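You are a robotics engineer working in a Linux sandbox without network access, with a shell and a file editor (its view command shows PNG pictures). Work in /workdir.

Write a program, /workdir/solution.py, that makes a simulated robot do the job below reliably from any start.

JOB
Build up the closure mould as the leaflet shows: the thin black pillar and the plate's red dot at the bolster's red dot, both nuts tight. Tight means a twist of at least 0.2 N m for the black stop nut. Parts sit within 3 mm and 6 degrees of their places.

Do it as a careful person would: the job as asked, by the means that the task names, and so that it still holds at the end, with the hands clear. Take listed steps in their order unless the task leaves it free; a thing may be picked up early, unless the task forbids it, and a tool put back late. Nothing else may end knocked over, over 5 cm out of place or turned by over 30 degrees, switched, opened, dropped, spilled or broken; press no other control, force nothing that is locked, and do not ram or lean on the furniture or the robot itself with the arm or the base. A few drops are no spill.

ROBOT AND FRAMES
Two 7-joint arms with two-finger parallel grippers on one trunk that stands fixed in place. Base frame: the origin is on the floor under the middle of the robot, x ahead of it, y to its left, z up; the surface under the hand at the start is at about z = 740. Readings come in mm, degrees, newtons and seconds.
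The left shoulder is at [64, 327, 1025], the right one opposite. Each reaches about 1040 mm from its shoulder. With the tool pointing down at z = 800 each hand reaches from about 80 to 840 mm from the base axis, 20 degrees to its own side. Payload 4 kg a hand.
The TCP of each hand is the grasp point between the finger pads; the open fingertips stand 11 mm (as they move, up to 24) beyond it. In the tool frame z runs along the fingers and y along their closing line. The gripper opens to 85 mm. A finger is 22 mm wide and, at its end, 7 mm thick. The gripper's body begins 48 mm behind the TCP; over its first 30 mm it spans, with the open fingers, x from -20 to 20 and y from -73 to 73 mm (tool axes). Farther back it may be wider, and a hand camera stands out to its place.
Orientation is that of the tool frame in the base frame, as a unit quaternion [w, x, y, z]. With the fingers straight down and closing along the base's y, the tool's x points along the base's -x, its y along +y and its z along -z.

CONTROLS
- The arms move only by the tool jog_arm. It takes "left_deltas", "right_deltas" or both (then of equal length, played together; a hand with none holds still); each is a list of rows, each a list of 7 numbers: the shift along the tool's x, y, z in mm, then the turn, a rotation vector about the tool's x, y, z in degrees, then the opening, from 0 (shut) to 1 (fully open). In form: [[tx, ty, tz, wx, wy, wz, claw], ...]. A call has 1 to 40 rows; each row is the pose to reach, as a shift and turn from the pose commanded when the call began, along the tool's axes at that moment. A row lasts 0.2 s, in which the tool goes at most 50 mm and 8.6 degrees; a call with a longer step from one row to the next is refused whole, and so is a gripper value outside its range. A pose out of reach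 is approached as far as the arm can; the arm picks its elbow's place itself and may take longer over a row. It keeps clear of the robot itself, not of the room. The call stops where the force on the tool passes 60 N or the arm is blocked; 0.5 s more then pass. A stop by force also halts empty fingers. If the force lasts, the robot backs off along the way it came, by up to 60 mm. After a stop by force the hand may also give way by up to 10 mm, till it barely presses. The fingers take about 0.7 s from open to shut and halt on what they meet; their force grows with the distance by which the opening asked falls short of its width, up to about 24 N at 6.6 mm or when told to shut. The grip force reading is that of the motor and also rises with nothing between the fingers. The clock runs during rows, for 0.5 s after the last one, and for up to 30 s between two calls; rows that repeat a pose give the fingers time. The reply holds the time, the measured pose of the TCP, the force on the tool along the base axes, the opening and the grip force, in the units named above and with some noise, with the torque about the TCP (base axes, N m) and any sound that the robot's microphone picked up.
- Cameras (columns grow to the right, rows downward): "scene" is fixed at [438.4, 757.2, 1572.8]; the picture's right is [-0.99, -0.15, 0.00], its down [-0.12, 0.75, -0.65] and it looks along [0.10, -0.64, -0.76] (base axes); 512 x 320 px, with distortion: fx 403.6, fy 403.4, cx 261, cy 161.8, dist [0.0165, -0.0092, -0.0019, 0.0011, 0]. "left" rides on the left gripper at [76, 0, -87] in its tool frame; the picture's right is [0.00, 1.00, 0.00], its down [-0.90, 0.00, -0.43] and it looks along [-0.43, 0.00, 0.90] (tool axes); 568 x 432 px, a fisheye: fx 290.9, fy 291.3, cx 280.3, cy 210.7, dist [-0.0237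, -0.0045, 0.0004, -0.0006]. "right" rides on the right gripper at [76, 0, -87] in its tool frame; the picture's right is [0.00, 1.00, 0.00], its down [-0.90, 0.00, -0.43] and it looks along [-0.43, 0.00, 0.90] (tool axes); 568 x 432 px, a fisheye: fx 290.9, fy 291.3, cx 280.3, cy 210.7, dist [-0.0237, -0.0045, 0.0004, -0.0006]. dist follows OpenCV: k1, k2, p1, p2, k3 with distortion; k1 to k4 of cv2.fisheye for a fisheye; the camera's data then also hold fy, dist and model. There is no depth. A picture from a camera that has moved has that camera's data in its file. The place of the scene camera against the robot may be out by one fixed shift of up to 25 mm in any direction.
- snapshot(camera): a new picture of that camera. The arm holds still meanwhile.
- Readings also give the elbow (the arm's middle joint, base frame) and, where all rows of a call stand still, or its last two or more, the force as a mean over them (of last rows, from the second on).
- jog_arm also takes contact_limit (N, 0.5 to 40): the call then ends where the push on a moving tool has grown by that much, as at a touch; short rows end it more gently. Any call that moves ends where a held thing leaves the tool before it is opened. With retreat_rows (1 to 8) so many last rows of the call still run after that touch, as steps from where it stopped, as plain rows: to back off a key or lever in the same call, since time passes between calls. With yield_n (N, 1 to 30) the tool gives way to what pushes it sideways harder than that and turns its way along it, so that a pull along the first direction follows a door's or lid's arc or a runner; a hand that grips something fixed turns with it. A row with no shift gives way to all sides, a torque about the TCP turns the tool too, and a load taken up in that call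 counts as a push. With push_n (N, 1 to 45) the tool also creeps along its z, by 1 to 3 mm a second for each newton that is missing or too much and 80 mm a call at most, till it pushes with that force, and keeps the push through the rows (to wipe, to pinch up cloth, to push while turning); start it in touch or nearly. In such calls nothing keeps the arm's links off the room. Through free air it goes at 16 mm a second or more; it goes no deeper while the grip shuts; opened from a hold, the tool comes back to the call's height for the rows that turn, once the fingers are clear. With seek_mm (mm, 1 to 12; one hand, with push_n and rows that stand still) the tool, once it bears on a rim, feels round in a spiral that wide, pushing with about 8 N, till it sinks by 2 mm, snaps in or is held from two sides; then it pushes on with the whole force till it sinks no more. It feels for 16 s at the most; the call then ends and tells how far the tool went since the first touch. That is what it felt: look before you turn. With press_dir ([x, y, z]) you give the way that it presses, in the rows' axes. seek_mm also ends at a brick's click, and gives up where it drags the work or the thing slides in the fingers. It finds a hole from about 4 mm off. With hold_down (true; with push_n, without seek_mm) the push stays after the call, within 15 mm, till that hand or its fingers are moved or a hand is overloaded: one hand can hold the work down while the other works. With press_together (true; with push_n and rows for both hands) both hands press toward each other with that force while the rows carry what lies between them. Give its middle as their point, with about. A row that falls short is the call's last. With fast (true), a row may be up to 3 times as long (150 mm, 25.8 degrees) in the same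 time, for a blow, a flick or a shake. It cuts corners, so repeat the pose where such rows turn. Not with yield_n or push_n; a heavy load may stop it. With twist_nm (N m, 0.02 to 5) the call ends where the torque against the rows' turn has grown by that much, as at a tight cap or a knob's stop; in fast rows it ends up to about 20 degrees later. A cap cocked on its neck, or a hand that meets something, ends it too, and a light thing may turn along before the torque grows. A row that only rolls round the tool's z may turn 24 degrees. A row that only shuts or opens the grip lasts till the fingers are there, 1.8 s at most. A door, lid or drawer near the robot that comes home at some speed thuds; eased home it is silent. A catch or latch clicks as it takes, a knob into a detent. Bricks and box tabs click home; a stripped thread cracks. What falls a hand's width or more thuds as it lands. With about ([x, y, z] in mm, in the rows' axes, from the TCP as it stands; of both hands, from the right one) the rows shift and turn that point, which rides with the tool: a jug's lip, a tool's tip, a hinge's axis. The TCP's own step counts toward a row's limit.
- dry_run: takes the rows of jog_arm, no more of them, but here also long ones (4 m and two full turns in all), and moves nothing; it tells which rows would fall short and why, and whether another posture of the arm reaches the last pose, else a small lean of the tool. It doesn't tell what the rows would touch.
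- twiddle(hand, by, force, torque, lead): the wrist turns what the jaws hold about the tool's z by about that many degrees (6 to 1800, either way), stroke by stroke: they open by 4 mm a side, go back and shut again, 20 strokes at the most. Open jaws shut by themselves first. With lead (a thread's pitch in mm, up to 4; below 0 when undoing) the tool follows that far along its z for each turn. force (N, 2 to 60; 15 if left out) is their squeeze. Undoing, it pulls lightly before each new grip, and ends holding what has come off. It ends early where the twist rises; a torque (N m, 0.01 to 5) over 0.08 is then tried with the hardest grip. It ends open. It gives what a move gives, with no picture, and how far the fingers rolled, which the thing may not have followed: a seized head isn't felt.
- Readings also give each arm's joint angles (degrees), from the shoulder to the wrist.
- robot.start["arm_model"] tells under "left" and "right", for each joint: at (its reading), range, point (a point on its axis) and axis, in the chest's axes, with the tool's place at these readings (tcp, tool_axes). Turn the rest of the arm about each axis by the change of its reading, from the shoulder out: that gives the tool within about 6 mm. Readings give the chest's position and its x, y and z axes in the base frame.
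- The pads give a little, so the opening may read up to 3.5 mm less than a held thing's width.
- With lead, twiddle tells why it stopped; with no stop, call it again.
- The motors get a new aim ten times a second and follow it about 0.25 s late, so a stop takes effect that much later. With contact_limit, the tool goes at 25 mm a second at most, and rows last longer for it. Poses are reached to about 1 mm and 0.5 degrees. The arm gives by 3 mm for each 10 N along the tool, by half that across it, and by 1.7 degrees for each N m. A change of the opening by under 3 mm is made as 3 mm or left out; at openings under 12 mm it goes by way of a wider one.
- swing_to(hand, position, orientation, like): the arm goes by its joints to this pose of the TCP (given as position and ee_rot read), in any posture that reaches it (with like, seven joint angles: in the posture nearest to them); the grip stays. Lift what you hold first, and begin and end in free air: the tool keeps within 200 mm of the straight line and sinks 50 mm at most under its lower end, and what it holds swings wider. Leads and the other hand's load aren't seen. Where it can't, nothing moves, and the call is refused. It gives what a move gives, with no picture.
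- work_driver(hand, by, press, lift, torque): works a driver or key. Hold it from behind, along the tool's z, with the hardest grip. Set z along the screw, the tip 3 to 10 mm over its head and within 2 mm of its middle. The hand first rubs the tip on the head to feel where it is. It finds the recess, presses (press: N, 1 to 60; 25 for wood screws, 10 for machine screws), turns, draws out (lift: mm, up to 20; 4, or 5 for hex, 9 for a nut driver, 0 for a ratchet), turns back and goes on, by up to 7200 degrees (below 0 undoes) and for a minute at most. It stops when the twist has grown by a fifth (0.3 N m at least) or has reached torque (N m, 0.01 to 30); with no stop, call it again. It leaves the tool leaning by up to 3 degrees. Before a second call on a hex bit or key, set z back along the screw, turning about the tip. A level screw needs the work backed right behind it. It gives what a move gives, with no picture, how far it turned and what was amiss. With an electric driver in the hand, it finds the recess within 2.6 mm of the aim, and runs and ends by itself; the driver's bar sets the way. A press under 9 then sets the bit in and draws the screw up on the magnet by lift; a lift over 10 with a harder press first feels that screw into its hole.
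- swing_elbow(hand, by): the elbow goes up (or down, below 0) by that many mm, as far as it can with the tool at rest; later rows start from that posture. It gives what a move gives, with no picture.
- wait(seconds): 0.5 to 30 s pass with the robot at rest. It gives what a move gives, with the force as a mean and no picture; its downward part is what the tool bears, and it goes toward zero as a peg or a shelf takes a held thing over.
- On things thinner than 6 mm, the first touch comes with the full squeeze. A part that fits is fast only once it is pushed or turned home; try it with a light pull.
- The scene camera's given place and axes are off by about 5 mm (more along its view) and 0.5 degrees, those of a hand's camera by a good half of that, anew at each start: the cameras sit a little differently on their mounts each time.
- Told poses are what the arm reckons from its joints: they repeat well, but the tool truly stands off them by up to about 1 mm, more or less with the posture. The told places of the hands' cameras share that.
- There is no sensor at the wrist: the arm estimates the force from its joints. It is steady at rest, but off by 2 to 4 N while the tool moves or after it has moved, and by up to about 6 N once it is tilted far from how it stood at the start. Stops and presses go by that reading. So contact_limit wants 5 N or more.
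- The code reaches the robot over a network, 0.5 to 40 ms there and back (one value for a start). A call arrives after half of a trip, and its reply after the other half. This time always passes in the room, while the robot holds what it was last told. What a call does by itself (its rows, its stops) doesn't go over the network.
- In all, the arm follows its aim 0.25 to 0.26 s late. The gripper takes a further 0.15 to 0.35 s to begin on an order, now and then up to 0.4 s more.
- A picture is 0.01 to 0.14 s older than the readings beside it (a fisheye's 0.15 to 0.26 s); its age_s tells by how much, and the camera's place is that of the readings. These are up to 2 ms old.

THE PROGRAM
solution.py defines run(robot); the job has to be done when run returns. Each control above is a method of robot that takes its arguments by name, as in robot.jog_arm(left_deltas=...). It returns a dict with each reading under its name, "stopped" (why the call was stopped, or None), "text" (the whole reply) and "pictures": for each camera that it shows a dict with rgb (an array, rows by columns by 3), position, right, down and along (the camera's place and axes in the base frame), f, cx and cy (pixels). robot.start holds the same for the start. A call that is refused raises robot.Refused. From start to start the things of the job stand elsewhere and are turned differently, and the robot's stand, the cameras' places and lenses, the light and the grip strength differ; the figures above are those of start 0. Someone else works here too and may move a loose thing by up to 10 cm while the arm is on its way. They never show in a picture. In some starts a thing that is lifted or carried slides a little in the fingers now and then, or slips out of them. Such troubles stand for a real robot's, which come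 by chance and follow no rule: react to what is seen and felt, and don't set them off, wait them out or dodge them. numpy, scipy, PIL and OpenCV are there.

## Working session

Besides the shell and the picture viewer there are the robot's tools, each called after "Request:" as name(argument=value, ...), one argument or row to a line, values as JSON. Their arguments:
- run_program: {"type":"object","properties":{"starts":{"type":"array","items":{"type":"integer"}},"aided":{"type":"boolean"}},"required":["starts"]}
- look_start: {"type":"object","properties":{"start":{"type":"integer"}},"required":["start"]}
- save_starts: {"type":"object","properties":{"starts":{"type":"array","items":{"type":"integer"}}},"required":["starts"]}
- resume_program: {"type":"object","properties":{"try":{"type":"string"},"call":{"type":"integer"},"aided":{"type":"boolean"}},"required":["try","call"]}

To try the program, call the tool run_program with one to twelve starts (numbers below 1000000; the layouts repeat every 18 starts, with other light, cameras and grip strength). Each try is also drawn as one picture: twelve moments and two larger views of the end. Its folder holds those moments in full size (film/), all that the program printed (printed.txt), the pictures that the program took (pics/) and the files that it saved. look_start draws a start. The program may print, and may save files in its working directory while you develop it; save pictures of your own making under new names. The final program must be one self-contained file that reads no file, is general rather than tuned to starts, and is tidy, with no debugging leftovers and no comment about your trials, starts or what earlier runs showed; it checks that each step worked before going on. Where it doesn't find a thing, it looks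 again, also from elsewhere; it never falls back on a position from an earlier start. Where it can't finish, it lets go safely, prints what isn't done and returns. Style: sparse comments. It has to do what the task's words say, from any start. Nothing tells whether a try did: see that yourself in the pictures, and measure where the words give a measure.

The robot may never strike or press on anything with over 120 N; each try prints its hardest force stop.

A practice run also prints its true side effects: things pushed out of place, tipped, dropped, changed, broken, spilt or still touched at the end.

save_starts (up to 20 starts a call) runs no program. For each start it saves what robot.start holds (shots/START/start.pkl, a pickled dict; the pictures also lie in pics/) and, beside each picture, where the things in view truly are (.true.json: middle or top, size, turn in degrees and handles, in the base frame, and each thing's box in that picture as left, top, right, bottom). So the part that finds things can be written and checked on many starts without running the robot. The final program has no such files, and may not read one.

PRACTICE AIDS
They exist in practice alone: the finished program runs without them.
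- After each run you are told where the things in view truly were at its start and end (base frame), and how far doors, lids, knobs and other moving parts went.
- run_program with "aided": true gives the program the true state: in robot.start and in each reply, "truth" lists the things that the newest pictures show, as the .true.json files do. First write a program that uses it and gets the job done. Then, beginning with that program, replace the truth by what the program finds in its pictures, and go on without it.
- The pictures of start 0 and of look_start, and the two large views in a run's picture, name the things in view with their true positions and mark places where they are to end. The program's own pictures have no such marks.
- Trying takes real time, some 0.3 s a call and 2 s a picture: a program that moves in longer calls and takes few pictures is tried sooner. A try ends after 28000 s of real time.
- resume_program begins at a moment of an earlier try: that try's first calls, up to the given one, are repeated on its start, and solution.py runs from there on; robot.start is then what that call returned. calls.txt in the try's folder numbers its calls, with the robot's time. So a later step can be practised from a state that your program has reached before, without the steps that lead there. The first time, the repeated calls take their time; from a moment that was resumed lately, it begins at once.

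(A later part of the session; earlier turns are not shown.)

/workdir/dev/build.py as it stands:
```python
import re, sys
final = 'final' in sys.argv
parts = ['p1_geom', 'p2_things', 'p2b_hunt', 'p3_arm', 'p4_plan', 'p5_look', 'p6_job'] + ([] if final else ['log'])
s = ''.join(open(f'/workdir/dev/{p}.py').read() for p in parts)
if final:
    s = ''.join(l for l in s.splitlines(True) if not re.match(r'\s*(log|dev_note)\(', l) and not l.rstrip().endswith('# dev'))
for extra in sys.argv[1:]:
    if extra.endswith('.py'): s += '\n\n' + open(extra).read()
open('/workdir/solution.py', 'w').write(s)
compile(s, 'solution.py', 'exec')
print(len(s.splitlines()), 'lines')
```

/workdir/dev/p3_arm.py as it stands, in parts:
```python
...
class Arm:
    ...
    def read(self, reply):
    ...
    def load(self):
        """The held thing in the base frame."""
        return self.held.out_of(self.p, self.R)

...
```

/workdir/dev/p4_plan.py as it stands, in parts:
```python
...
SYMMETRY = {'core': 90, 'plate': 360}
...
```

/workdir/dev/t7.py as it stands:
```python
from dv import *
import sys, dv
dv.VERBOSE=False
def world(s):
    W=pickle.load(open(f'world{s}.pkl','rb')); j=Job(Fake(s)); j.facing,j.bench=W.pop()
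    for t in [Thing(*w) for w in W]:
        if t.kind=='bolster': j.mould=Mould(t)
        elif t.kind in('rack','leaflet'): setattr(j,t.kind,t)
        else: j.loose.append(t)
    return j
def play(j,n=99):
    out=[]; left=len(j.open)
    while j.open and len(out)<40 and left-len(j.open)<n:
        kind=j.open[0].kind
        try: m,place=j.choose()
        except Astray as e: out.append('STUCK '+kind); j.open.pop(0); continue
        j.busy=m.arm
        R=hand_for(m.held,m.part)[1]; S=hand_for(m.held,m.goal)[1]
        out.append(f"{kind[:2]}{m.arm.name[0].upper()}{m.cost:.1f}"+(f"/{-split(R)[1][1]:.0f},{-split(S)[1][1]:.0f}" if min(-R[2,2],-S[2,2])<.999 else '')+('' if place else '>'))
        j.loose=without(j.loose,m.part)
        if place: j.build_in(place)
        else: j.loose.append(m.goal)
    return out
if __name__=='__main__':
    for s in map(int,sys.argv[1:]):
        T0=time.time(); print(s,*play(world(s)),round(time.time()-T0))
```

```bash
cd /workdir/dev; cat p4_plan.py p5_look.py
```

```text
# ---------------------------------------------------------------- planning

# Width between the pads, height of the fingertips, depth of the hold behind them, highest holds (standing, lying),
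# length of the way into the part's place, and the push that it gets there.
Part = collections.namedtuple('Part', 'width tip hold highest entry push')
PARTS = {'core': Part(22, 44, 12, (62, 42), 16, 18),
         'pillar': Part(16, 58, 11, (75, 50), 26, 14),
         'thin pillar': Part(14, 58, 11, (75, 50), 26, 14),
         'spring': Part(25.5, 7, 8, (17,), 58, 9),
         'plate': Part(19.6, 22, 11, (35,), 33, 14),
         'ring': Part(35, 9.3, 4, (14,), 30, 9),
         'nut': Part(27.6, 20, 4, (25,), 9, 6)}
SYMMETRY = {'core': 90, 'plate': 360}
REVERSIBLE = ('pillar', 'thin pillar', 'spring')

# The leaflet's order: part, places on the bolster, height over its deck. The first bore is at the red dot.
STEPS = [('core', POCKETS, -16), ('pillar', BORES[1:], -25.5), ('thin pillar', BORES[:1], -25.5), ('spring', BORES, 0),
         ('plate', [(0, 0)], 24.7), ('ring', POCKETS, 26.7), ('nut', STUDS, 34.7)]

# How far the hand may lean against the part's axis.
STEEP = [0, 12, -12, 24, -24]
SLANTED = [36, -36, 45, -45, 54, -54]
CROSSWISE = [sign * lean for lean in (66, 78, 90, 102, 114, 126, 135, 144) for sign in (1, -1)]

# held is the part in the tool frame. Awkward holds have a swing, by which the shutting fingers turn the part.
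Hold = collections.namedtuple('Hold', 'cost arm part held opening swing', defaults=(None, None))
Move = collections.namedtuple('Move', Hold._fields + ('goal',))
Push = collections.namedtuple('Push', 'cost arm part start axes shift')


def hand_for(held, goal):
    """The tool pose that brings a held thing to goal."""
    R = goal.R @ held.R.T
    return goal.p - R @ held.p, R


def gaps(balls, things):
    found = [(balls[:, 2] - balls[:, 3]).min() - TABLE]
    for thing in things:
        near = balls[np.linalg.norm(balls[:, :3] - thing.middle, axis=1) - balls[:, 3] < thing.size + 30]
        if len(near):
            found.append((thing.distance(near[:, :3]) - near[:, 3]).min())
    return np.array(found)


def hand_gaps(opening, p, R, things):
    return gaps(carried(hand_balls(opening), p, R), things)


def pose_cost(arm, p, R, opening, things, headroom):
    if R[2, 2] > -0.48 or abs(R[2, 1]) > 0.14:
        return np.inf
    strain = max(arm.strain(p, R), arm.strain(p + headroom * UP, R))
    if strain > 1:
        return np.inf
    room = hand_gaps(opening, p, R, things)
    if room.min() < 0.5:
        return np.inf
    roll = wrap(split(R)[0] - arm.bearing(p, R))
    return strain ** 2 + 2 * (np.maximum(1 - room / 10, 0) ** 2).sum() + 4 * (1 + R[2, 2]) + (roll / 200) ** 2


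def grasp(part, spin, lean, highest):
    spec, R = PARTS[part.kind], part.R @ tool(spin, lean)
    if part.tilt > 150:
        # The lower corner of the fingertips goes beside the axis, at the end that is down.
        end = part.place([0, 0, part.height - 2.5]) + 11 * np.sign(R[2, 0]) * R[:, 0]
    else:
        height = spec.tip + spec.hold * np.cos(np.radians(lean)) + 11 * abs(np.sin(np.radians(lean)))
        point = part.place([0, 0, min(height, highest) if part.upright else highest])
        floor = max(TABLE, point[2] - spec.width / 2) if abs(part.R[2, 2]) < 0.5 else TABLE
        end = point + spec.hold * R[:, 2]
        end[2] = max(end[2], floor + 2.5 + 11 * abs(R[2, 0]))
    return end - tip_length(spec.width) * R[:, 2], R


def holds(arms, part, things, leans, failed=(), heights=None):
    """The ways to take hold of a part, easiest first."""
    spec, period = PARTS[part.kind], SYMMETRY.get(part.kind, 15)
    ends = [part, part.flipped()] if part.kind in REVERSIBLE else [part]
    heights = heights or (spec.highest[:1] if part.upright else spec.highest[::-1])
    found = {}
    for end, lean, highest, spin in itertools.product(ends, leans, heights, range(0, 360, 15)):
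        if abs(end.R[2] @ rz(spin)[:, 1]) > 0.14:
            continue
        p, R = grasp(end, spin, lean, highest)
        extra = part.upright * abs(lean) / 24 + 1.5 * heights.index(highest)
        extra += 3 * sum(np.linalg.norm(p - q) < 10 and angle(R[:, 0], S[:, 0]) < 25 for q, S in failed)
        for arm in arms:
            cost, key = pose_cost(arm, p, R, spec.width + 12, things, 90) + extra, (arm, end, lean, highest, spin % period)
            if cost < (found[key].cost if key in found else np.inf):
                found[key] = Hold(cost, arm, end, end.into(p, R), spec.width + 12)
    return sorted(found.values(), key=lambda hold: hold.cost)


def fits_in(part, things):
    return min(thing.distance(part.skin()).min() for thing in things) > -1.5


def awkward_holds(arms, part, things, failed=()):
    """Holds on a lying part off its middle, askew or by its ends, for where the plain ones have no room."""
    found, spare = [], part.height / 2 - 8
    for skew, off in itertools.product((0, 20, -20, 40, -40, 56, -56, 75, -75, 90), {0, 8, -8, spare, -spare}):
        swing = skew if abs(skew) < 60 else skew - 90 * np.sign(skew)
        if abs(off) > 8 and skew or not all(fits_in(part.swung(share * swing), things) for share in (0.5, 1)):
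            continue
        for hold in holds(arms, part.swung(skew), things, SLANTED + CROSSWISE, failed, [part.height / 2 + off]):
            p, R = hand_for(hold.held, hold.part)
            opening = next((o for o in range(25, 86, 6) if hand_gaps(o, p, R, [part])[1] > 3.5), None)
            if opening and hand_gaps(opening, p, R, things).min() > 0.5:
                cost = hold.cost + abs(swing) / 20 + abs(skew) / 60 + abs(off) / 8
                found.append(Hold(cost, hold.arm, part, part.swung(swing).into(p, R), opening, swing))
    return sorted(found, key=lambda hold: hold.cost)[:12]


def pushes(arms, part, things):
    """The ways to push a part along with the side of the shut fingers, easiest first."""
    skin, found = part.skin(), []
    for az, aside in itertools.product(heading(part.R[:, 2]) + np.arange(0, 360, 15), (0, 7, -7, 14, -14)):
        way, across, _ = rz(az).T
        behind = skin[abs((skin - part.middle) @ across - aside) < 14]
        back = ((part.middle - behind) @ way).max() + 19
        foot = at(part.middle + aside * across - back * way, behind[:, 2].min() + 2.5)
        extra = abs(aside) / 7 + 2 * np.linalg.norm(np.cross(part.R[:, 2], way)) * (abs(part.R[2, 2]) < 0.5)
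        hands = [(arm, tool(az + side, lean)) for arm in arms for side in (90, -90) for lean in STEEP + SLANTED]
        hands = [(0, arm, foot + 11 * abs(R[2, 0]) * UP - tip_length(0) * R[:, 2], R) for arm, R in hands]
        for length in range(0, 131, 13):
            end = part.moved(part.p + max(length - 6, 0) * way, part.R)
            if not hands or not fits_in(end, things):
                break
            hands = [(max(cost, pose_cost(arm, p + length * way, R, 0, things, 80)), arm, p, R) for cost, arm, p, R in hands]
            hands = sorted((hand for hand in hands if hand[0] < np.inf), key=lambda hand: hand[0])[:6]
            if hands and length > 30:
                cost, arm, p, R = hands[0]
                found.append(Push(cost + extra + length / 40, arm, end, p, R, length * way))
    return sorted(found, key=lambda push: push.cost)


def plan(options, goal, things):
    """The easiest move that takes a part to goal in one of these holds, or None."""
    best, headroom = None, 45 if goal.kind == 'nut' else 100
    for hold in options:
        if best and hold.cost > best.cost:
            break
        for spin in range(0, 360, SYMMETRY.get(goal.kind, 15)):
            end = goal.moved(goal.p, goal.R @ rz(spin))
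            cost = hold.cost + pose_cost(hold.arm, *hand_for(hold.held, end), PARTS[goal.kind].width + 8, things, headroom)
            if cost < (best.cost if best else np.inf):
                best = Move(cost, *hold[1:], end)
    return best


# ---------------------------------------------------------------- the workplace

def without(things, thing, within=1.0):
    return [t for t in things if t.kind != thing.kind or np.linalg.norm(t.middle - thing.middle) > within]


def nearest(views, thing, count=3):
    showing = [v for v in views if v.sample(v.open, thing.middle[None, None])[0, 0] > 0.5]
    return sorted(showing or views, key=lambda v: apart(v.p, thing.middle))[:count]


def refine(thing, views, others, slack=4.0):
    """Fits a thing that rests on something; sets sure if the pictures bear it out."""
    spin = {'plate': 2, 'rack': 2, 'bolster': 2, 'core': 6}.get(thing.kind, 0 if abs(thing.R[2, 2]) > 0.99 else 6)
    lean = 0.5 * ('pillar' in thing.kind)
    # The highlight on lying steel is a stronger edge than its sides, which only the colour shows.
    glaring = COLOURS.get(thing.kind) == 'steel' and not thing.upright and thing.middle[2] < TABLE + 18
    views = [view.tinted() if glaring else view for view in nearest(views, thing)]
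    seen = fit(thing, views, [slack, slack, 0.3, lean, lean, spin], others=others)[0]
    seen.sure = seen.share > (0.2 if glaring else 0.31)
    return seen


def coloured(thing, views):
    """Whether the top of a painted part shows its colour."""
    colour, top = COLOURS.get(thing.kind, 'steel'), thing.solids[-1]
    pts = thing.place(circle(0, 0, top.z1 - 1, top.a - 2)[None, :, :3])
    return colour == 'steel' or max(view.sample(view.maps[colour], pts).mean() for view in views) > 0.25


class Workplace:
    """What is known of the bench, and the ways to get about over it and to look at it."""

    def __init__(self, robot):
        self.arms = [Arm(robot, 'left'), Arm(robot, 'right')]
        self.facing, self.bench = find_bench([View(pic) for pic in robot.start['pictures'].values()])
        self.mould = self.leaflet = self.rack = self.busy = None
        self.loose, self.doubted, self.sightings = [], [], {}
        self.open = [Thing(kind, [*xy, DECK + z]) for kind, places, z in STEPS for xy in places]

    def things(self, but=None):
        fixed = self.mould.pieces() if self.mould else []
        if self.leaflet:
            fixed += [self.leaflet, Thing('stand', at(self.leaflet.p, TABLE), rz(self.leaflet.yaw + 90))]
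        fixed += [self.rack] if self.rack else []
        return without(fixed + self.loose, but) if but else fixed + self.loose

    def due(self):
        """The open places of the present step, in the mould's frame."""
        return [place for place in self.open if place.kind == self.open[0].kind]

    def missing(self, kind):
        return sum(t.kind == kind for t in self.open) - sum(t.kind == kind for t in self.loose)

    def build_in(self, place):
        self.open.remove(place)
        self.mould.built.append(place)
        log('BUILT', place.kind, place.p)

    # ------------------------------------------------------------ getting about

    def parking(self, arm):
        az = arm.side * 55 + 0.5 * self.facing
        return at(arm.shoulder, 1080) + 430 * rz(az)[:, 0], tool(az)

    def route(self, arm, p, R, margin):
        """Rows up, across and down that keep hand and load clear of everything."""
        body, things = arm.body(), self.things()
        step = 40.0 if arm.held is None else 30.0
        best = np.inf, None
        for rise, bulge in sorted(itertools.product((0, 25, 50, 80, 120, 170, 240), (0, -70, 70, -150, 150)),
                                  key=lambda c: c[0] + abs(c[1])):
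            z = min(arm.p[2], p[2]) + rise + margin
            legs = [(at(arm.p, max(z, arm.p[2])), arm.R), (at(p, max(z, p[2])), R)]
            climb = len(arm.rows(legs[:1], step)) - 1
            if bulge:
                across = arm.rows(legs, step)[climb:]
                q, S = across[len(across) // 2]
                legs.insert(1, (q + bulge * unit(at(q - arm.shoulder, 0)), S))
            across = arm.rows(legs, step)[climb:]
            strain = max(arm.strain(q, S) for q, S in across)
            room = min(gaps(carried(body, q, S), things).min() for q, S in across)
            fault = max(strain - 1.05, 0) + max(22 - room, 0) / 8
            if fault < best[0] - 0.02:
                best = fault, legs
                note = rise, bulge, strain, room  # dev
            if fault == 0:
                break
        log('  route', np.array(note))
        rows = arm.rows(best[1] + [(p, R)], step)
        return rows + rows[-1:] * 2

    def travel(self, arm, p, R):
        if self.busy not in (None, arm):
            self.travel(self.busy, *self.parking(self.busy))
        self.busy = arm
        for margin in (0, 50, 100):
            arm.jog(self.route(arm, p, R, margin))
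            if arm.near(p, R, 7):
                return
            log('  off the route', arm.stopped)
            arm.go((at(arm.p, max(arm.p[2], 1000)), arm.R))
            arm.unfold(*self.parking(arm))
        raise Astray('the %s arm does not get to its place' % arm.name, p)

    # ------------------------------------------------------------ taking pictures

    def view_pose(self, spot, eye):
        """An arm and a pose that bring its camera near to eye, with spot in sight."""
        options, things = [], self.things()
        for arm, lean, aside in itertools.product(self.arms, (40, 25, 12, 0), (0, 40, -40, 80, -80)):
            R, out = tool(self.facing + aside, lean), unit(at(eye - arm.shoulder, 0))
            for shift in (0, -40, 40, -80, 80, -130, 130, -200, -300):
                p = eye + shift * out - R @ CAMERA_AT
                if arm.strain(p, R) < 0.75 and hand_gaps(85, p, R, things).min() > 30:
                    off = angle(spot - eye - shift * out, R @ SIGHT)
                    cost = abs(shift) / 50 + off / 30 + abs(aside) / 100 + lean / 100 + apart(spot, arm.shoulder) / 150
                    options.append((cost, arm, p, R))
                    break
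        return min(options, key=lambda o: o[0], default=[None] * 4)[1:]

    def pictures_from(self, poses):
        views = []
        for arm in sorted(self.arms, key=lambda a: a is not self.busy):
            mine = [(p, R) for owner, p, R in poses if owner is arm]
            while mine:
                mine.sort(key=lambda pose: apart(pose[0], arm.p))
                arm.opening = 85.0
                with contextlib.suppress(Astray):
                    self.travel(arm, *mine.pop(0))
                    views.append(arm.snap())
        return views

    def sweep(self, offset):
        near, _, right, left = self.bench
        sides = np.linspace(max(right + 150, -520), min(left - 150, 520), 5) + offset
        spots = [rz(self.facing) @ [near + x + offset, y, TABLE] for x in (40, 290) for y in sides]
        return self.pictures_from([self.view_pose(spot, at(spot, 1120)) for spot in spots])

    def look_round(self, spot, first=45):
        eyes = [at(spot, 1070) + 135 * rz(self.facing + first + 90 * k)[:, 0] for k in range(4)]
        return self.pictures_from([self.view_pose(at(spot, 770), eye) for eye in eyes])

    def calibrate(self, arm, thing):
        """Finds the camera's place on the hand from views of one thing with the hand rolled."""
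        centre = thing.place([0, 0, thing.solids[0].z1])
        for lean in (0, 10, 20, 30):
            R = tool(heading(centre - arm.shoulder), lean)
            p = centre - (130 + lean) * R[:, 2]
            poses = [(p, R @ rz(roll)) for roll in (-95, 0, 95)]
            if all(arm.strain(q, S) < 0.9 and hand_gaps(85, q, S, self.things()).min() > 20 for q, S in poses):
                break
        else:
            return thing
        views, seen = self.pictures_from([(arm, *pose) for pose in poses]), thing
        for slack in (5, 2):
            seen, mount = fit(seen, views, [slack, slack, 0.2, 0, 0, slack / 2], mount_slack=[2.2, 2.2, 4, 0.4, 0.4, 0.4])
        log('calibrated', arm.name, thing.kind, mount, seen.p, seen.yaw, seen.share)
        if seen.share < 0.4:
            return thing
        arm.mount = mount
        return seen

    # ------------------------------------------------------------ taking stock

    def find(self, views, look, count=1, least=0.5):
        area = self.bench + [8, -8, 8, -8]
        area[1] = min(area[1], area[0] + 600)
        return search(views, look, area, self.facing, self.things(), count, least)

    def get_bearings(self):
        """Finds bench, bolster and leaflet and calibrates the cameras; returns the pictures of the bench."""
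        views = []
        for offset in (0, 70):
            views += self.sweep(offset)
            self.facing, self.bench = find_bench(views)
            if found := self.find(views, 'bolster', least=0.6):
                break
        else:
            raise Stuck('the bolster is not to be found')
        self.mould = Mould(found[0])
        self.leaflet = next(iter(self.find(views, 'leaflet', least=0.7)), None)
        for arm in sorted(self.arms, key=lambda a: a is not self.busy):
            self.mould = self.calibrate(arm, self.mould)
            if arm.mount.any():
                self.sightings[arm] = self.mould
        if not self.sightings:
            raise Stuck('the bolster does not show clearly from close by')
        views = [view.shifted(view.arm.mount) for view in views]
        if self.leaflet:
            self.leaflet = fit(self.leaflet, views, [8, 8, 0, 0.5, 0.5, 2])[0]
            log('leaflet', self.leaflet.p, self.leaflet.yaw, self.leaflet.share)
        return views

    def admit(self, part):
        """Adds a part to the loose ones, unless its place is taken or has proved empty."""
        taken = min(t.distance(part.middle) for t in self.things()) < 3
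        if self.missing(part.kind) and not taken and not self.disproved(part):
            self.loose.append(part)

    def disproved(self, part):
        return len(self.doubted) - len(without(self.doubted, part, 10)) > 1

    def find_plate(self, views):
        for plate in self.find(views, 'plate', least=0.55) if self.missing('plate') else []:
            plate = refine(plate, views, self.things())
            if plate.sure:
                self.admit(plate)

    def find_pillars(self, views):
        if self.rack is None:
            self.rack = next((refine(t, views, []) for t in self.find(views, 'rack', least=0.55)), None)
        for x in SLOTS if self.rack else []:
            foot = self.rack.place([x, 0, 6])
            pts, close = foot + np.arange(45, 84, 4)[None, :, None] * UP, nearest(views, Thing('pillar', foot))
            dark = np.mean([view.sample(view.maps['dark'], pts).mean() for view in close])
            pillar = refine(Thing('thin pillar' if dark > 0.25 else 'pillar', foot), close, [self.rack], 1.5)
            log('  slot', dark, pillar.share)
            if pillar.sure:
                self.admit(pillar)

    def take_stock(self, views):
        """Finds the parts that stand or lie as they were laid out."""
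        self.find_plate(views)
        self.find_pillars(views)
        for kind in ('spring', 'ring', 'core', 'nut'):
            known, look = self.things(), 'lying nut' if kind == 'nut' else kind
            found = [refine(t, views, known) for t in self.find(views, look, self.missing(kind) + 4, 0.4)]
            found.sort(key=lambda t: -t.score - 0.7 * t.share)
            log('  found', kind, *['%.2f/%.2f(%.0f,%.0f)' % (t.score, t.share, *t.middle[:2]) for t in found])
            for part in found:
                if part.score + 0.7 * part.share > 0.87 and min(t.distance(part.middle) for t in known) > 10:
                    self.admit(part)
        dev_note('stock', *self.things())

    def survey(self):
        views = self.get_bearings()
        for offset in (70, -50, None):
            self.take_stock(views)
            if offset is None or len(self.loose) == len(self.open):
                return
            views += self.sweep(offset)

    # ------------------------------------------------------------ finding what has fallen or been moved

    def seat(self, place, views):
        """The part that shows at an open place, if any, and how high it stands over its seat."""
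        mould = fit(self.mould, views, [1, 1, 0.5, 0, 0, 0.3])[0]
        goal = place.out_of(mould.p, mould.R)
        slack = [0.6, 0.6, 3, 0.7, 0.7, 2 * (goal.kind in SYMMETRY)]
        fits = [fit(goal.moved(goal.p + dz * UP, goal.R), views, slack, others=mould.pieces())[0]
                for dz in range(0, PARTS[goal.kind].entry + 1, 7)]
        part = max(fits, key=lambda t: t.share - 0.08 * (t.p[2] > goal.p[2] + 4))
        log('  seat', goal.kind, place.p, *['%.1f:%.2f' % (t.p[2] - goal.p[2], t.share) for t in fits], coloured(part, views), 'true err', dev_true(goal))
        if part.share < 0.33 or not coloured(part, views):
            return None, np.inf
        return part, part.p[2] - goal.p[2]

    def review(self, spot, views):
        """Checks what is believed to be near spot against pictures taken round it."""
        if self.rack and apart(self.rack.p, spot) < 200 and not refine(self.rack, views, self.things(self.rack)).sure:
            old, self.rack = self.rack, None
            self.loose = [t for t in self.loose if old.distance(t.p) > 0]
        checked = [refine(t, views, self.things(t), 2.0) if apart(t.middle, spot) < 200 else t for t in self.loose]
        log('  review', *['%s %.2f' % (t.kind, t.share) for t in checked if t not in self.loose])
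        self.loose = [t for t, old in zip(checked, self.loose) if t is old or t.sure and not self.disproved(t)]
        if apart(self.mould.p, spot) < 220:
            for place in self.due():
                part, high = self.seat(place, views) if self.missing(place.kind) else (None, 0)
                if part and high < 3 and place.kind != 'nut':
                    self.build_in(place)
                elif part:
                    self.loose = without(self.loose, part, 10) + [part]
        self.find_plate(views)
        if self.rack is None or apart(self.rack.p, spot) < 200:
            self.find_pillars(views)

    def at_rest(self, part, views):
        """A hunted part, in one of its plain poses on the bench if it is near to one."""
        if part.kind in REVERSIBLE and part.tilt > 90:
            part = part.flipped()
        tilt, known = min((0, LYING[part.kind], 180), key=lambda t: abs(t - part.tilt)), self.things()
        rest = pose_on_table(part.kind, *part.middle[:2], heading(part.R[:, 2]) if tilt % 180 else part.yaw, tilt)
        axis = rest.place(np.linspace(2, rest.height - 2, 8)[:, None] * UP)
        if (abs(tilt - part.tilt) < 16 and abs(rest.middle[2] - part.middle[2]) < 6
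                and min(t.distance(axis).min() for t in known) > 3):
            return refine(rest, views, known, 2.0)
        return part

    def hunt(self, views, kind, spot=None):
        """Poses in which a part of this kind seems to show, near spot or anywhere on the bench."""
        near, far, right, left = self.bench
        pts = grid(near, min(far, near + 650), right, left, TABLE, 4).reshape(-1, 3) @ rz(self.facing).T
        if spot is not None:
            pts = pts[np.hypot(*(pts - spot)[:, :2].T) < 280]
        hunt = Hunt(views, kind, self.things())
        found = hunt.among(np.vstack([pts + z * UP for z in range(8, 130, 4)]))
        return [t for t in found if not self.disproved(t) and (spot is None or t.score > hunt.least and t.share > 0.3)]

    def hunt_plate(self, views, spot, yaw):
        """Fits the plate under the spot where it was last, at any height."""
        fits = [fit(Thing('plate', at(spot, z), rz(yaw)), views, [10, 10, 6, 6, 6, 8], others=self.things())[0]
                for z in np.arange(TABLE, TABLE + 120, 10)]
        fits = [fit(t, views, [4, 4, 4, 4, 4, 3], others=self.things())[0] for t in fits]
        log('  plate', *['%.0f:%.2f' % (t.p[2], t.share) for t in fits])
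        return [t for t in sorted(fits, key=lambda t: -t.share) if t.share > 0.45]

    def recover(self, spot, yaw=0.0):
        """Looks round a spot, then farther afield, until every part of the present step is known again."""
        kind, spots, offsets = self.open[0].kind, [spot, spot], [0, 70]
        for looks in range(12):
            if not spots and not offsets:
                return
            if not spots:
                views = self.sweep(offsets.pop(0))
                self.find_plate(views)
                leads = [t.middle for t in self.hunt(views, kind)] if kind != 'plate' else []
                spots = [p for k, p in enumerate(leads) if all(apart(p, q) > 80 for q in leads[:k])][:3] + [self.mould.p]
            spot, leads = spots.pop(0), []
            views = self.look_round(spot, 45 * ((looks + len(self.doubted) + 1) % 2))
            if len(views) < 2:
                continue
            self.review(spot, views)
            for lost in [k for k in PARTS if self.missing(k)]:
                for part in self.hunt_plate(views, spot, yaw)[:1] if lost == 'plate' else self.hunt(views, lost, spot)[:1]:
                    if apart(part.middle, spot) > 130:
                        leads.append(part.middle)
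                    else:
                        self.loose.append(part if lost == 'plate' else self.at_rest(part, views))
                        log('  FOUND', lost, self.loose[-1].middle, self.loose[-1].tilt, 'true err', dev_true(self.loose[-1]))
            dev_note('recover', *self.things())
            if not leads and not self.missing(kind):
                return
            spots = leads + spots
```

```bash
cd /workdir/dev; cat p6_job.py; cat log.py; cat ev.sh
```

```text
# ---------------------------------------------------------------- the job

PITCH = 1.25
TWIST = 0.35
SLIDE = 6.3
LIFTING_REACH = {'plate': 865, 'core': 890}


class Job(Workplace):
    def __init__(self, robot):
        super().__init__(robot)
        self.robot = robot
        self.failed = []

    # ------------------------------------------------------------ choosing the next move

    def free_spots(self, part):
        near, _, right, left = self.bench
        pts = grid(near + 70, near + 330, right + 90, left - 90, TABLE, 15).reshape(-1, 3) @ rz(self.facing).T
        room = np.min([t.distance(pts) for t in self.things(part)], 0) - part.size
        cost = np.linalg.norm(pts - self.mould.p, axis=1) + 0.3 * np.linalg.norm(pts - part.p, axis=1)
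        spots = []
        for k in np.argsort(cost - 4 * np.minimum(room, 70)):
            if room[k] > 18 and len(spots) < 24 and all(apart(pts[k], s) > 60 for s in spots):
                spots.append(pts[k, :2])
        return spots

    def holds(self, part, leans, things):
        return holds(self.arms, part, things, leans, self.failed)

    def detour(self, part, goal, leans):
        """A first move to a place on the bench from which the part can be stood up and built in."""
        things, spots = self.things(part), self.free_spots(part)
        stands = (pose_on_table(part.kind, *xy, goal.yaw) for xy in spots)
        stands = ((s, then.cost) for s in stands if (then := plan(self.holds(s, leans, things), goal, things)))
        stands = list(itertools.islice(stands, 10))

        def stand_up(thing, places):
            options = self.holds(thing, STEEP + SLANTED, things)
            moves = [(m.cost + rest, m) for s, rest in places if (m := plan(options, s, things))]
            return min(moves, key=lambda m: m[0], default=(np.inf, None))

        cost, move = stand_up(part, stands)
        if part.upright or cost < 7 or part.kind not in LYING:
            return move
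        options = self.holds(part, SLANTED + CROSSWISE, things)
        if not options and 70 < part.tilt < 110:
            options = awkward_holds(self.arms, part, things, self.failed)
        layings = []
        for xy, yaw in itertools.product(spots, range(0, 360, 30)):
            lying = pose_on_table(part.kind, *xy, yaw, LYING[part.kind])
            if len(layings) < 6 and (first := plan(options, lying, things)):
                then = stand_up(lying, sorted(stands, key=lambda s: apart(s[0].p, xy))[:2])[0]
                layings += [(first.cost + then, first)] if then < min(cost - 0.5, 8) else []
        return min(layings, key=lambda m: m[0], default=(0, move))[1]

    def push_for(self, part):
        """A push that brings a part to where the fingers get round it."""
        things, (near, _, right, left) = self.things(part), self.bench
        best, tried = None, 0
        for push in pushes(self.arms, part, things):
            x, y, _ = push.part.middle @ rz(self.facing)
            if x < near + 50 or not right + 50 < y < left - 50 or any(apart(push.start, p) < 10 for p, _ in self.failed):
                continue
            if tried > 60 or best and push.cost > best.cost:
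                break
            tried, options = tried + 1, self.holds(push.part, STEEP + SLANTED + CROSSWISE, things)
            if options and (not best or push.cost + options[0].cost < best.cost):
                best = push._replace(cost=push.cost + options[0].cost)
        return best

    def choose(self):
        """The next move of the present step, and the place in the mould if it ends there."""
        kind, places = self.open[0].kind, self.due()
        parts = sorted((t for t in self.loose if t.kind == kind), key=lambda t: (not t.upright, apart(t.p, self.mould.p)))
        for part in parts:
            if self.mould.distance(at(part.middle, TABLE + 20)) < 5:
                parts = [part]
                places.sort(key=lambda place: apart(self.mould.place(place.p), part.middle))
                break
        for place, leans in itertools.product(places, [[0]] if kind == 'nut' else [STEEP, STEEP + SLANTED]):
            goal = place.out_of(self.mould.p, self.mould.R)
            moves = [plan(self.holds(part, leans, self.things(part)), goal, self.things(part)) for part in parts]
            if any(moves):
                return min(filter(None, moves), key=lambda m: m.cost + 0.3 * (m.arm is not self.busy)), place
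            for part in parts:
                if move := self.detour(part, goal, leans):
                    return move, None
        for part in parts:
            if push := self.push_for(part):
                return push, None
        self.reject(parts[0], 'there is no way to take the %s to its place')

    def reject(self, part, why):
        self.loose = without(self.loose, part)
        self.doubted.append(part)
        raise Astray(why % part.kind, part.middle, part.yaw)

    # ------------------------------------------------------------ taking and putting down

    def locate(self, part, view):
        """The part as a close view shows it, at its place or moved from there."""
        others = self.things(part)
        seen = refine(part, [view], others, 3.0)
        log('  seen', part.kind, seen.middle - part.middle, seen.share, 'true err', dev_true(seen))
        look, (x, y, _) = part.kind if part.upright else 'lying ' + part.kind, part.middle
        if seen.share < 0.42 and look in LOOKS and part.middle[2] < TABLE + 45:
            for found in search([view], look, (x - 130, x + 130, y - 130, y + 130), 0, others, 2):
                found = refine(found, [view], others, 2.0)
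                log('  searched', part.kind, found.middle - part.middle, found.score, found.share)
                if found.score + 0.7 * found.share > 0.9 and found.share > seen.share - 0.1:
                    return found
        if not seen.sure:
            self.reject(part, 'the %s is not where it was')
        return seen

    def hover(self, move, p, R):
        """A place over the grasp from which the part is in sight, and the opening to have there."""
        top, things = move.part.skin()[:, 2].max(), self.things()
        options = []
        for opening, z in itertools.product((min(move.opening + 18, 85), move.opening), np.arange(75, 140, 5) + top):
            q = at(p - 0.5 * (z - p[2]) * R[:, 2], z)
            merit = min(hand_gaps(opening, q, R, things).min(), 22) - 50 * max(move.arm.strain(q, R) - 1, 0)
            options.append((merit, q, opening))
        return max(options, key=lambda o: o[0])[1:]

    def pick(self, move):
        """Looks at the part from close by and takes hold of it; False if the move has to be planned anew."""
        arm, part, swing = move.arm, move.part, move.swing or 0
        if not arm.mount.any():
            self.calibrate(arm, part)
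        p, R = hand_for(move.held, part.swung(swing))
        above, arm.opening = self.hover(move, p, R)
        self.travel(arm, above, R)
        seen = self.locate(part, arm.snap())
        dev_note('seen', seen)
        if seen.tilt < 4:
            seen = seen.moved(seen.middle - seen.height / 2 * UP, rz(seen.yaw))
        self.loose = without(self.loose, part) + [seen]
        if apart(seen.middle, part.middle) > 12 or np.linalg.norm(turn_of(part.R.T @ seen.R)) > 15:
            return False
        p, R = hand_for(move.held, seen.swung(swing))
        wider = min(move.opening + 8, 85)
        arm.opening = wider if hand_gaps(wider, p, R, self.things(seen))[1:].min(initial=99) > 6 else move.opening
        arm.settle(at(p, above[2] - 30), R)
        reached = arm.go((p, R), step=5.0, contact_limit=9)
        if reached:
            arm.grip(0.0)
        if reached and (abs(arm.width - PARTS[part.kind].width + 0.5) < 3.3 if move.swing is None else arm.width > 10):
            held = move.held.out_of(p, R).into(arm.p, arm.R)
            arm.take(held.moved(held.p - held.middle * [0, 1, 0], held.R))
            self.loose = without(self.loose, seen)
            return True
        overturned = seen.kind == 'ring' and seen.upright and abs(arm.width - 29.7) < 2
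        if reached:
            arm.grip(move.opening)
        arm.go((at(arm.p, above[2]), R))
        if overturned:
            self.loose[-1] = seen.flipped()
            return False
        self.failed.append((p, R))
        self.reject(seen, 'the fingers did not close on the %s' if reached else 'the way down to the %s is not free')

    def lift(self, arm):
        """Lifts the load; what is too heavy for the stretched arm is first drawn nearer along the bench."""
        (p, R), things = arm.aim, self.things()
        excess = apart(p, arm.shoulder) - LIFTING_REACH.get(arm.held.kind, np.inf)
        if excess > 0:
            ends = [p + excess * (1 + abs(a) / 130) * rz(heading(arm.shoulder - p) + a)[:, 0] for a in (0, 20, -20, 40, -40)]
            end = max(ends, key=lambda q: min(gaps(carried(arm.body(), q, R), things)[1:].min(), 10))
            arm.go((end, R), step=5.0, contact_limit=15)
        arm.rise(50, step=10.0, rest=0)

    def shove(self, push):
        arm = push.arm
        arm.opening = 0.0
        self.travel(arm, push.start + 80 * UP, push.axes)
        if arm.go((push.start, push.axes), step=5.0, contact_limit=7):
            arm.go((push.start + push.shift, push.axes), step=5.0, contact_limit=12)
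            arm.go((arm.p - 4 * unit(push.shift), push.axes))
        else:
            self.failed.append((push.start, push.axes))
        arm.rise(80, step=12.0)
        self.loose = without(self.loose, push.part.moved(push.part.p - push.shift, push.part.R), 10)
        raise Astray('the %s had to be pushed clear' % push.part.kind, push.part.middle, push.part.yaw)

    def inspect_load(self, arm, view):
        """Measures how the part sits in the fingers; True if it has slid."""
        load, half, tip = arm.load(), arm.width / 2 + 7.5, tip_length(arm.width)
        fingers = [Thing('finger', [0, y, tip - 60]).out_of(arm.p, arm.R) for y in (-half, half)]
        axes = np.column_stack([unit(np.cross(arm.R[:, 1], load.R[:, 2])), arm.R[:, 1], load.R[:, 2]])
        pivot = arm.p + (tip - PARTS[load.kind].hold) * arm.R[:, 2], axes
        spin = 4 * (load.kind in SYMMETRY)
        # One picture tells little along the line of sight, so the freer guesses have to fit much better.
        guesses = [(0.0, load, [0.6, 0.4, 0.5, 0.3, 0.3, spin]),
                   (0.13, load.moved(load.p - 4.5 * UP, load.R), [0.3, 0.4, 2, 0.3, 0.3, spin]),
                   (0.33, load, [1, 0.4, 4, 0.3, 7, spin])]
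        fits = [(fit(guess, [view], slack, pivot, fingers, masked=False)[0], doubt) for doubt, guess, slack in guesses]
        seen = max(fits, key=lambda f: f[0].share - f[1])[0]
        slid = np.linalg.norm(seen.p - load.p) > 2.5 or angle(seen.R[:, 2], load.R[:, 2]) > 3
        log('  in hand', load.kind, *[x for t, _ in fits for x in (np.round((t.middle - load.middle) @ axes, 1), np.round(turn_of(t.R @ load.R.T) @ axes, 1)[1:], t.share, '*' * (t is seen))], 'SLID' * bool(slid), 'true err', dev_true(seen))
        dev_note('hand', load, seen)
        if seen.share < 0.3:
            return False
        arm.held = seen.into(arm.p, arm.R)
        return slid

    def carry(self, arm, goal, height):
        """Brings the load to a height over goal; returns the picture that it was last checked in."""
        for _ in range(3):
            p, R = hand_for(arm.held, goal)
            self.travel(arm, p + height * UP, R)
            view = arm.snap()
            if not self.inspect_load(arm, view):
                break
        return view

    def release(self, arm, rise):
        part, arm.held = arm.load(), None
        arm.grip(PARTS[part.kind].width + 8)
        arm.rise(rise, step=15.0, rest=2)
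        return part

    def set_down(self, arm, goal):
        self.carry(arm, goal, 45)
        p, R = hand_for(arm.held, goal)
        arm.go((p + 11 * UP, R), step=5.0, contact_limit=9)
        for limit in (5, 8):
            if arm.p[2] > p[2] + 2.5:
                arm.go((p - 7 * UP, R), step=1.3, contact_limit=limit)
        log('  set down', arm.p - p)
        return goal.moved(at(self.release(arm, 55).p, goal.p[2]), goal.R)

    def put_aside(self, arm):
        """Frees the hand by putting its load on the bench; returns where that is."""
        load, things = arm.load(), self.things()
        poses = [(0, 0)] + [(yaw, LYING[load.kind]) for yaw in range(0, 360, 30) if load.kind in LYING]
        for (yaw, tilt), xy in itertools.product(poses, self.free_spots(load)):
            goal = pose_on_table(load.kind, *xy, yaw if tilt else load.yaw, tilt)
            if move := plan([Hold(0, arm, load, arm.held)], goal, things):
                return self.set_down(arm, move.goal)
        arm.go((at(arm.p, TABLE), arm.R), step=4.0, contact_limit=6)
        return self.release(arm, 70)

    # ------------------------------------------------------------ building in

    def line_up(self, arm, seat):
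        """Brings the load just over its seat, by a picture that shows both; returns the seat in the base frame."""
        entry, mould = PARTS[seat.kind].entry, self.sightings.get(arm, self.mould)
        view = self.carry(arm, seat.out_of(mould.p, mould.R), entry + 24)
        mould = fit(mould, [view], [1, 1, 0.5, 0, 0, 0.3], others=[arm.load()])[0]
        log('  mould', mould.p - self.mould.p, mould.yaw - self.mould.yaw, mould.share)
        dev_note('mould', mould)
        goal = seat.out_of(mould.p, mould.R)
        p, R = hand_for(arm.held, goal)
        if hand_gaps(round(arm.width), p, R, self.things()).min() < -1.5 or goal.kind == 'nut' and R[2, 2] > -0.998:
            raise Astray('the %s sits askew in the fingers' % goal.kind, goal.p)
        arm.settle(p + (entry + 5) * UP, R)
        return goal

    def feel_in(self, arm, goal):
        """Lowers the part to goal, working it in if it catches; returns how far it stays short."""
        p, R = hand_for(arm.held, goal)
        push = PARTS[goal.kind].push
        for manner in ('straight', 'wiggle', 'seek'):
            here, down = arm.aim[0], (-UP @ arm.aim[1]).tolist()
            if manner == 'wiggle':
                base, twist = at(goal.p, arm.load().p[2]), 0.5 if goal.kind == 'plate' else 2
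                poses = [goal.moved(base + 0.8 * rz(60 * k)[:, 0], rz(twist * np.sin(1.4 * k)) @ goal.R) for k in range(10)]
                arm.jog([hand_for(arm.held, pose) for pose in poses] + [(at(p, here[2]), R)], push_n=push, press_dir=down)
            elif manner == 'seek':
                arm.jog([arm.aim] * 3, push_n=push, seek_mm=4, press_dir=down)
            if arm.load().p[2] > goal.p[2] + 2.5:
                arm.go((at(arm.p if manner == 'seek' else p, p[2] - 6), R), step=3.0, contact_limit=push)
            short = arm.load().p[2] - goal.p[2]
            log('  short by', manner, short)
            if short < (2.5 if manner == 'straight' else SLIDE):
                break
        return short

    def insert(self, arm, seat):
        entry = PARTS[seat.kind].entry
        for _ in range(2):
            goal = self.line_up(arm, seat)
            short = self.feel_in(arm, goal)
            if short < SLIDE:
                self.release(arm, entry + 45)
                return
            arm.rise(entry + 24 - short, step=8.0)
        raise Astray('the %s does not go in' % seat.kind, goal.p)

    def catches(self, arm):
        """Gives the nut a first turn on its stud; a light pull shows whether the thread has caught."""
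        p, R = arm.aim
        arm.jog([(p, R @ rz(a)) for a in range(8, int(min(137, 165 + arm.roll_sign * arm.joints[6])), 8)], push_n=5, twist_nm=0.5)
        low = arm.p[2]
        log('  stroke', arm.p - p, arm.force, arm.stopped)
        arm.rise(7.5, step=1.5, rest=2)
        log('  pull', arm.p[2] - low, arm.force)
        return arm.p[2] < low + 1.5

    def screw_on(self, arm, seat):
        """Starts the nut on its stud and turns it down until the twist is reached."""
        stud = self.mould.place(seat.p)
        for k in range(7):
            if k or apart(arm.load().p, stud) > 4:
                p, R = hand_for(arm.held, self.line_up(arm, seat))
                arm.go((p + UP + 1.6 * (k > 1) * rz(144 * k)[:, 0], R), step=2.0, contact_limit=6)
                log('  short by', arm.p[2] - p[2])
            R = arm.aim[1]
            if self.catches(arm):
                break
        else:
            raise Astray('the nut does not catch its thread', stud)
        nut, arm.held = arm.load(), None
        arm.rise(-4.5)
        arm.grip(PARTS['nut'].width + 14)
        arm.settle(at(nut.p, arm.p[2]), R)
        for by in (1800, 900, 900):
            arm.read(self.robot.twiddle(hand=arm.name, by=by, force=15, torque=TWIST, lead=PITCH))
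            log('  twiddled', arm.p, arm.width, arm.stopped, arm.joints)
            if arm.stopped:
                break
        tight = 'torque asked' in (arm.stopped or '')
        arm.rise(55, step=15.0, rest=2)
        if not tight:
            raise Astray('the nut did not come tight', stud)

    def make_move(self):
        kind = self.open[0].kind
        if not any(t.kind == kind for t in self.loose):
            raise Astray('no %s is at hand' % kind, self.mould.p)
        move, place = self.choose()
        arm = move.arm
        if isinstance(move, Push):
            log('MOVE push', kind, arm.name, move.part.middle, move.shift, move.cost)
            self.shove(move)
        log('MOVE', kind, arm.name, move.part.middle, 'tilt', move.part.tilt, 'to', move.goal.p, move.goal.tilt, 'cost', move.cost, 'final', place is not None, 'swing', move.swing, 'pick', *split(hand_for(move.held, move.part.swung(move.swing or 0))[1]), 'put', *split(hand_for(move.held, move.goal)[1]))
        if not self.pick(move):
            return
        if not (place and kind == 'nut' and apart(arm.load().p, move.goal.p) <= 4):
            self.lift(arm)
        if place is None:
            part = self.set_down(arm, move.goal)
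            if move.swing is not None:
                raise Astray('the %s was held awkwardly' % kind, part.middle)
            self.loose.append(part)
            return
        (self.screw_on if kind == 'nut' else self.insert)(arm, move.goal.into(self.mould.p, self.mould.R))
        high = self.seat(place, [arm.snap()])[1]
        if high > 4 and self.seat(place, self.look_round(move.goal.p))[1] > 3:
            raise Astray('the %s does not show in its place' % kind, move.goal.p)
        self.build_in(place)

    def clear_hands(self):
        """Puts down whatever is held; returns where to look for it."""
        for arm in self.arms:
            if arm.held:
                try:
                    part = self.put_aside(arm)
                    return part.middle, part.yaw
                except Astray as trouble:
                    return trouble.spot, trouble.yaw
        return None

    def work(self):
        for arm in self.arms:
            arm.unfold(*self.parking(arm))
        self.survey()
        moves = 0
        while self.open:
            left = len(self.open)
            try:
                self.make_move()
            except Astray as trouble:
                print('Looking again: %s.' % trouble)
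                log('ASTRAY', trouble)
                self.recover(*(self.clear_hands() or (trouble.spot, trouble.yaw)))
                if self.open and not any(t.kind == self.open[0].kind for t in self.loose):
                    if not self.doubted:
                        raise Stuck('a %s is not to be found' % self.open[0].kind)
                    self.doubted, moves = [], moves + 5
            moves = moves + 1 if len(self.open) == left else 0
            if moves > 16:
                raise Stuck('a %s cannot be brought into its place' % self.open[0].kind)

    def withdraw(self):
        self.clear_hands()
        if self.busy:
            with contextlib.suppress(Astray):
                self.travel(self.busy, *self.parking(self.busy))


def run(robot):
    robot = Counted(robot)  # dev
    job = Job(robot)
    try:
        job.work()
    except (Stuck, robot.Refused) as reason:
        left = collections.Counter(place.kind for place in job.open)
        print('Stopped: %s. Not built in: %s.' % (reason, ', '.join('%d %s' % (n, kind) for kind, n in left.items())))
    else:
        print('The mould is built up and both nuts are tight.')
    job.withdraw()


np.set_printoptions(suppress=True, linewidth=200)
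DEV = SimpleNamespace(calls=0, time=0.0, truth=None, last=None)


def log(*a):
    with open('log.txt', 'a') as f:
        print(f'[{DEV.calls} {DEV.time:.0f}s]', *[np.round(x, 2) if isinstance(x, (np.ndarray, float, np.floating)) else x for x in a], file=f)


class Counted:
    def __init__(self, robot):
        self.r, self.start, self.Refused = robot, robot.start, robot.Refused

    def __getattr__(self, name):
        def call(**kw):
            DEV.calls += 1
            reply = getattr(self.r, name)(**kw)
            DEV.time = reply.get('time_s', DEV.time)
            DEV.truth = reply.get('truth') or DEV.truth
            DEV.last = reply
            text = reply.get('text', '')
            if name not in ('jog_arm', 'snapshot', 'swing_to') or 'sound' in text or 'heard' in text:
                log('  text', name, ' | '.join(l for l in text.split('\n') if not l.startswith(('left_', 'right_', 'chest', 'time_s')))[:600])
            return reply
        return call


def dev_move(arm, p, R, n, options):
    log('    mv', arm.name[0], n, options or '', 'to', np.round(p, 1), 'err', np.round(arm.p - p, 1), np.round(turn_of(arm.R @ R.T), 1), 'F', np.round(arm.force, 1),
        'w', arm.width, 'q', np.round(arm.joints).astype(int), arm.stopped or '')


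def dev_picture(arm):
    import pickle
    with open('pictures.pkl', 'ab') as f:
        pickle.dump((DEV.calls, arm.name, arm.p, arm.R, arm.width, arm.mount, arm.held and (arm.held.kind, arm.held.p, arm.held.R), DEV.truth), f)


def dev_note(tag, *things):
    import pickle
    with open('notes.pkl', 'ab') as f:
        pickle.dump((DEV.calls, tag, [(t.kind, t.p, t.R) for t in things]), f)


def dev_true(thing):
    names = {'core': 'mould core', 'pillar': 'guide pillar', 'thin pillar': 'thin black pillar', 'spring': 'die spring', 'ring': 'stripper ring'}
    T = DEV.truth['things'] if isinstance(DEV.truth, dict) and 'things' in DEV.truth else DEV.truth or []
    c = [np.array(t['centre']) for t in T if isinstance(t, dict) and t.get('name') == names.get(thing.kind)]
    return np.round(thing.middle - min(c, key=lambda x: np.linalg.norm(x - thing.middle)), 1) if c else ''
#!/bin/bash
# events of a run, briefly
for r in "$@"; do echo "== $r"; grep -E 'DROPPED|ASTRAY|FOUND|SLID|NUT|twiddled|off the route|searched|short by (wiggle|seek)|refused' /workdir/runs/$r/log.txt | cut -c1-${W:-150}; done
```

```bash
cd /workdir/dev; python - <<'E'
s=open('p6_job.py').read()
s=s.replace("""        spin = 4 * (load.kind in SYMMETRY)
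""","""        spin = 2 * (load.kind in SYMMETRY)
""").replace("(0.33, load, [1, 0.4, 4, 0.3, 7, spin])]","(0.33, load, [1, 0.4, 4, 0.3, 7, 2 * spin])]")
open('p6_job.py','w').write(s)
E
python build.py; export OMP_NUM_THREADS=1 OPENBLAS_NUM_THREADS=1; time python t7.py 0 2 2>&1 | tail -50; ls /workdir/runs | tail
```

```text
1863 lines
0 coL0.0 coL0.1 coL0.6 coL0.8/12,12 piL0.2 piL0.7/12,12 piL0.7/12,12 thL0.3 spL0.2 spL0.5 spL1.2/12,12 spR0.2 plR1.3/12,12 riL1.2 riL1.5 riL2.4/12,12 riR1.5 nuL1.8/12,12> nuL3.4/-36,54> nuL0.0 nuL3.3/-36,54> nuR0.1 6
2 coL0.7/12,12 coL1.1/12,12 coL1.7/24,24 coR0.8 piL1.0/12,12 piL2.2/24,24 piL1.0/12,12 thL0.5 spL0.2 spL1.6/12,12 spR1.2/12,12 spR6.4/45,45> spR0.2 plR0.9/12,12 riR2.4/12,12 riR2.8/12,12 riR2.6/12,12 riR1.4 nuR3.5/36,-54> nuL0.7 nuL0.2> nuL3.0/-36,54> nuR0.2 7
009_start0
009_start1
009_start10
009_start7
010_start11
011_start11
011_start16
011_start2
011_start9
012_start9
real	0m13.288s
user	0m13.242s
sys	0m0.044s
```

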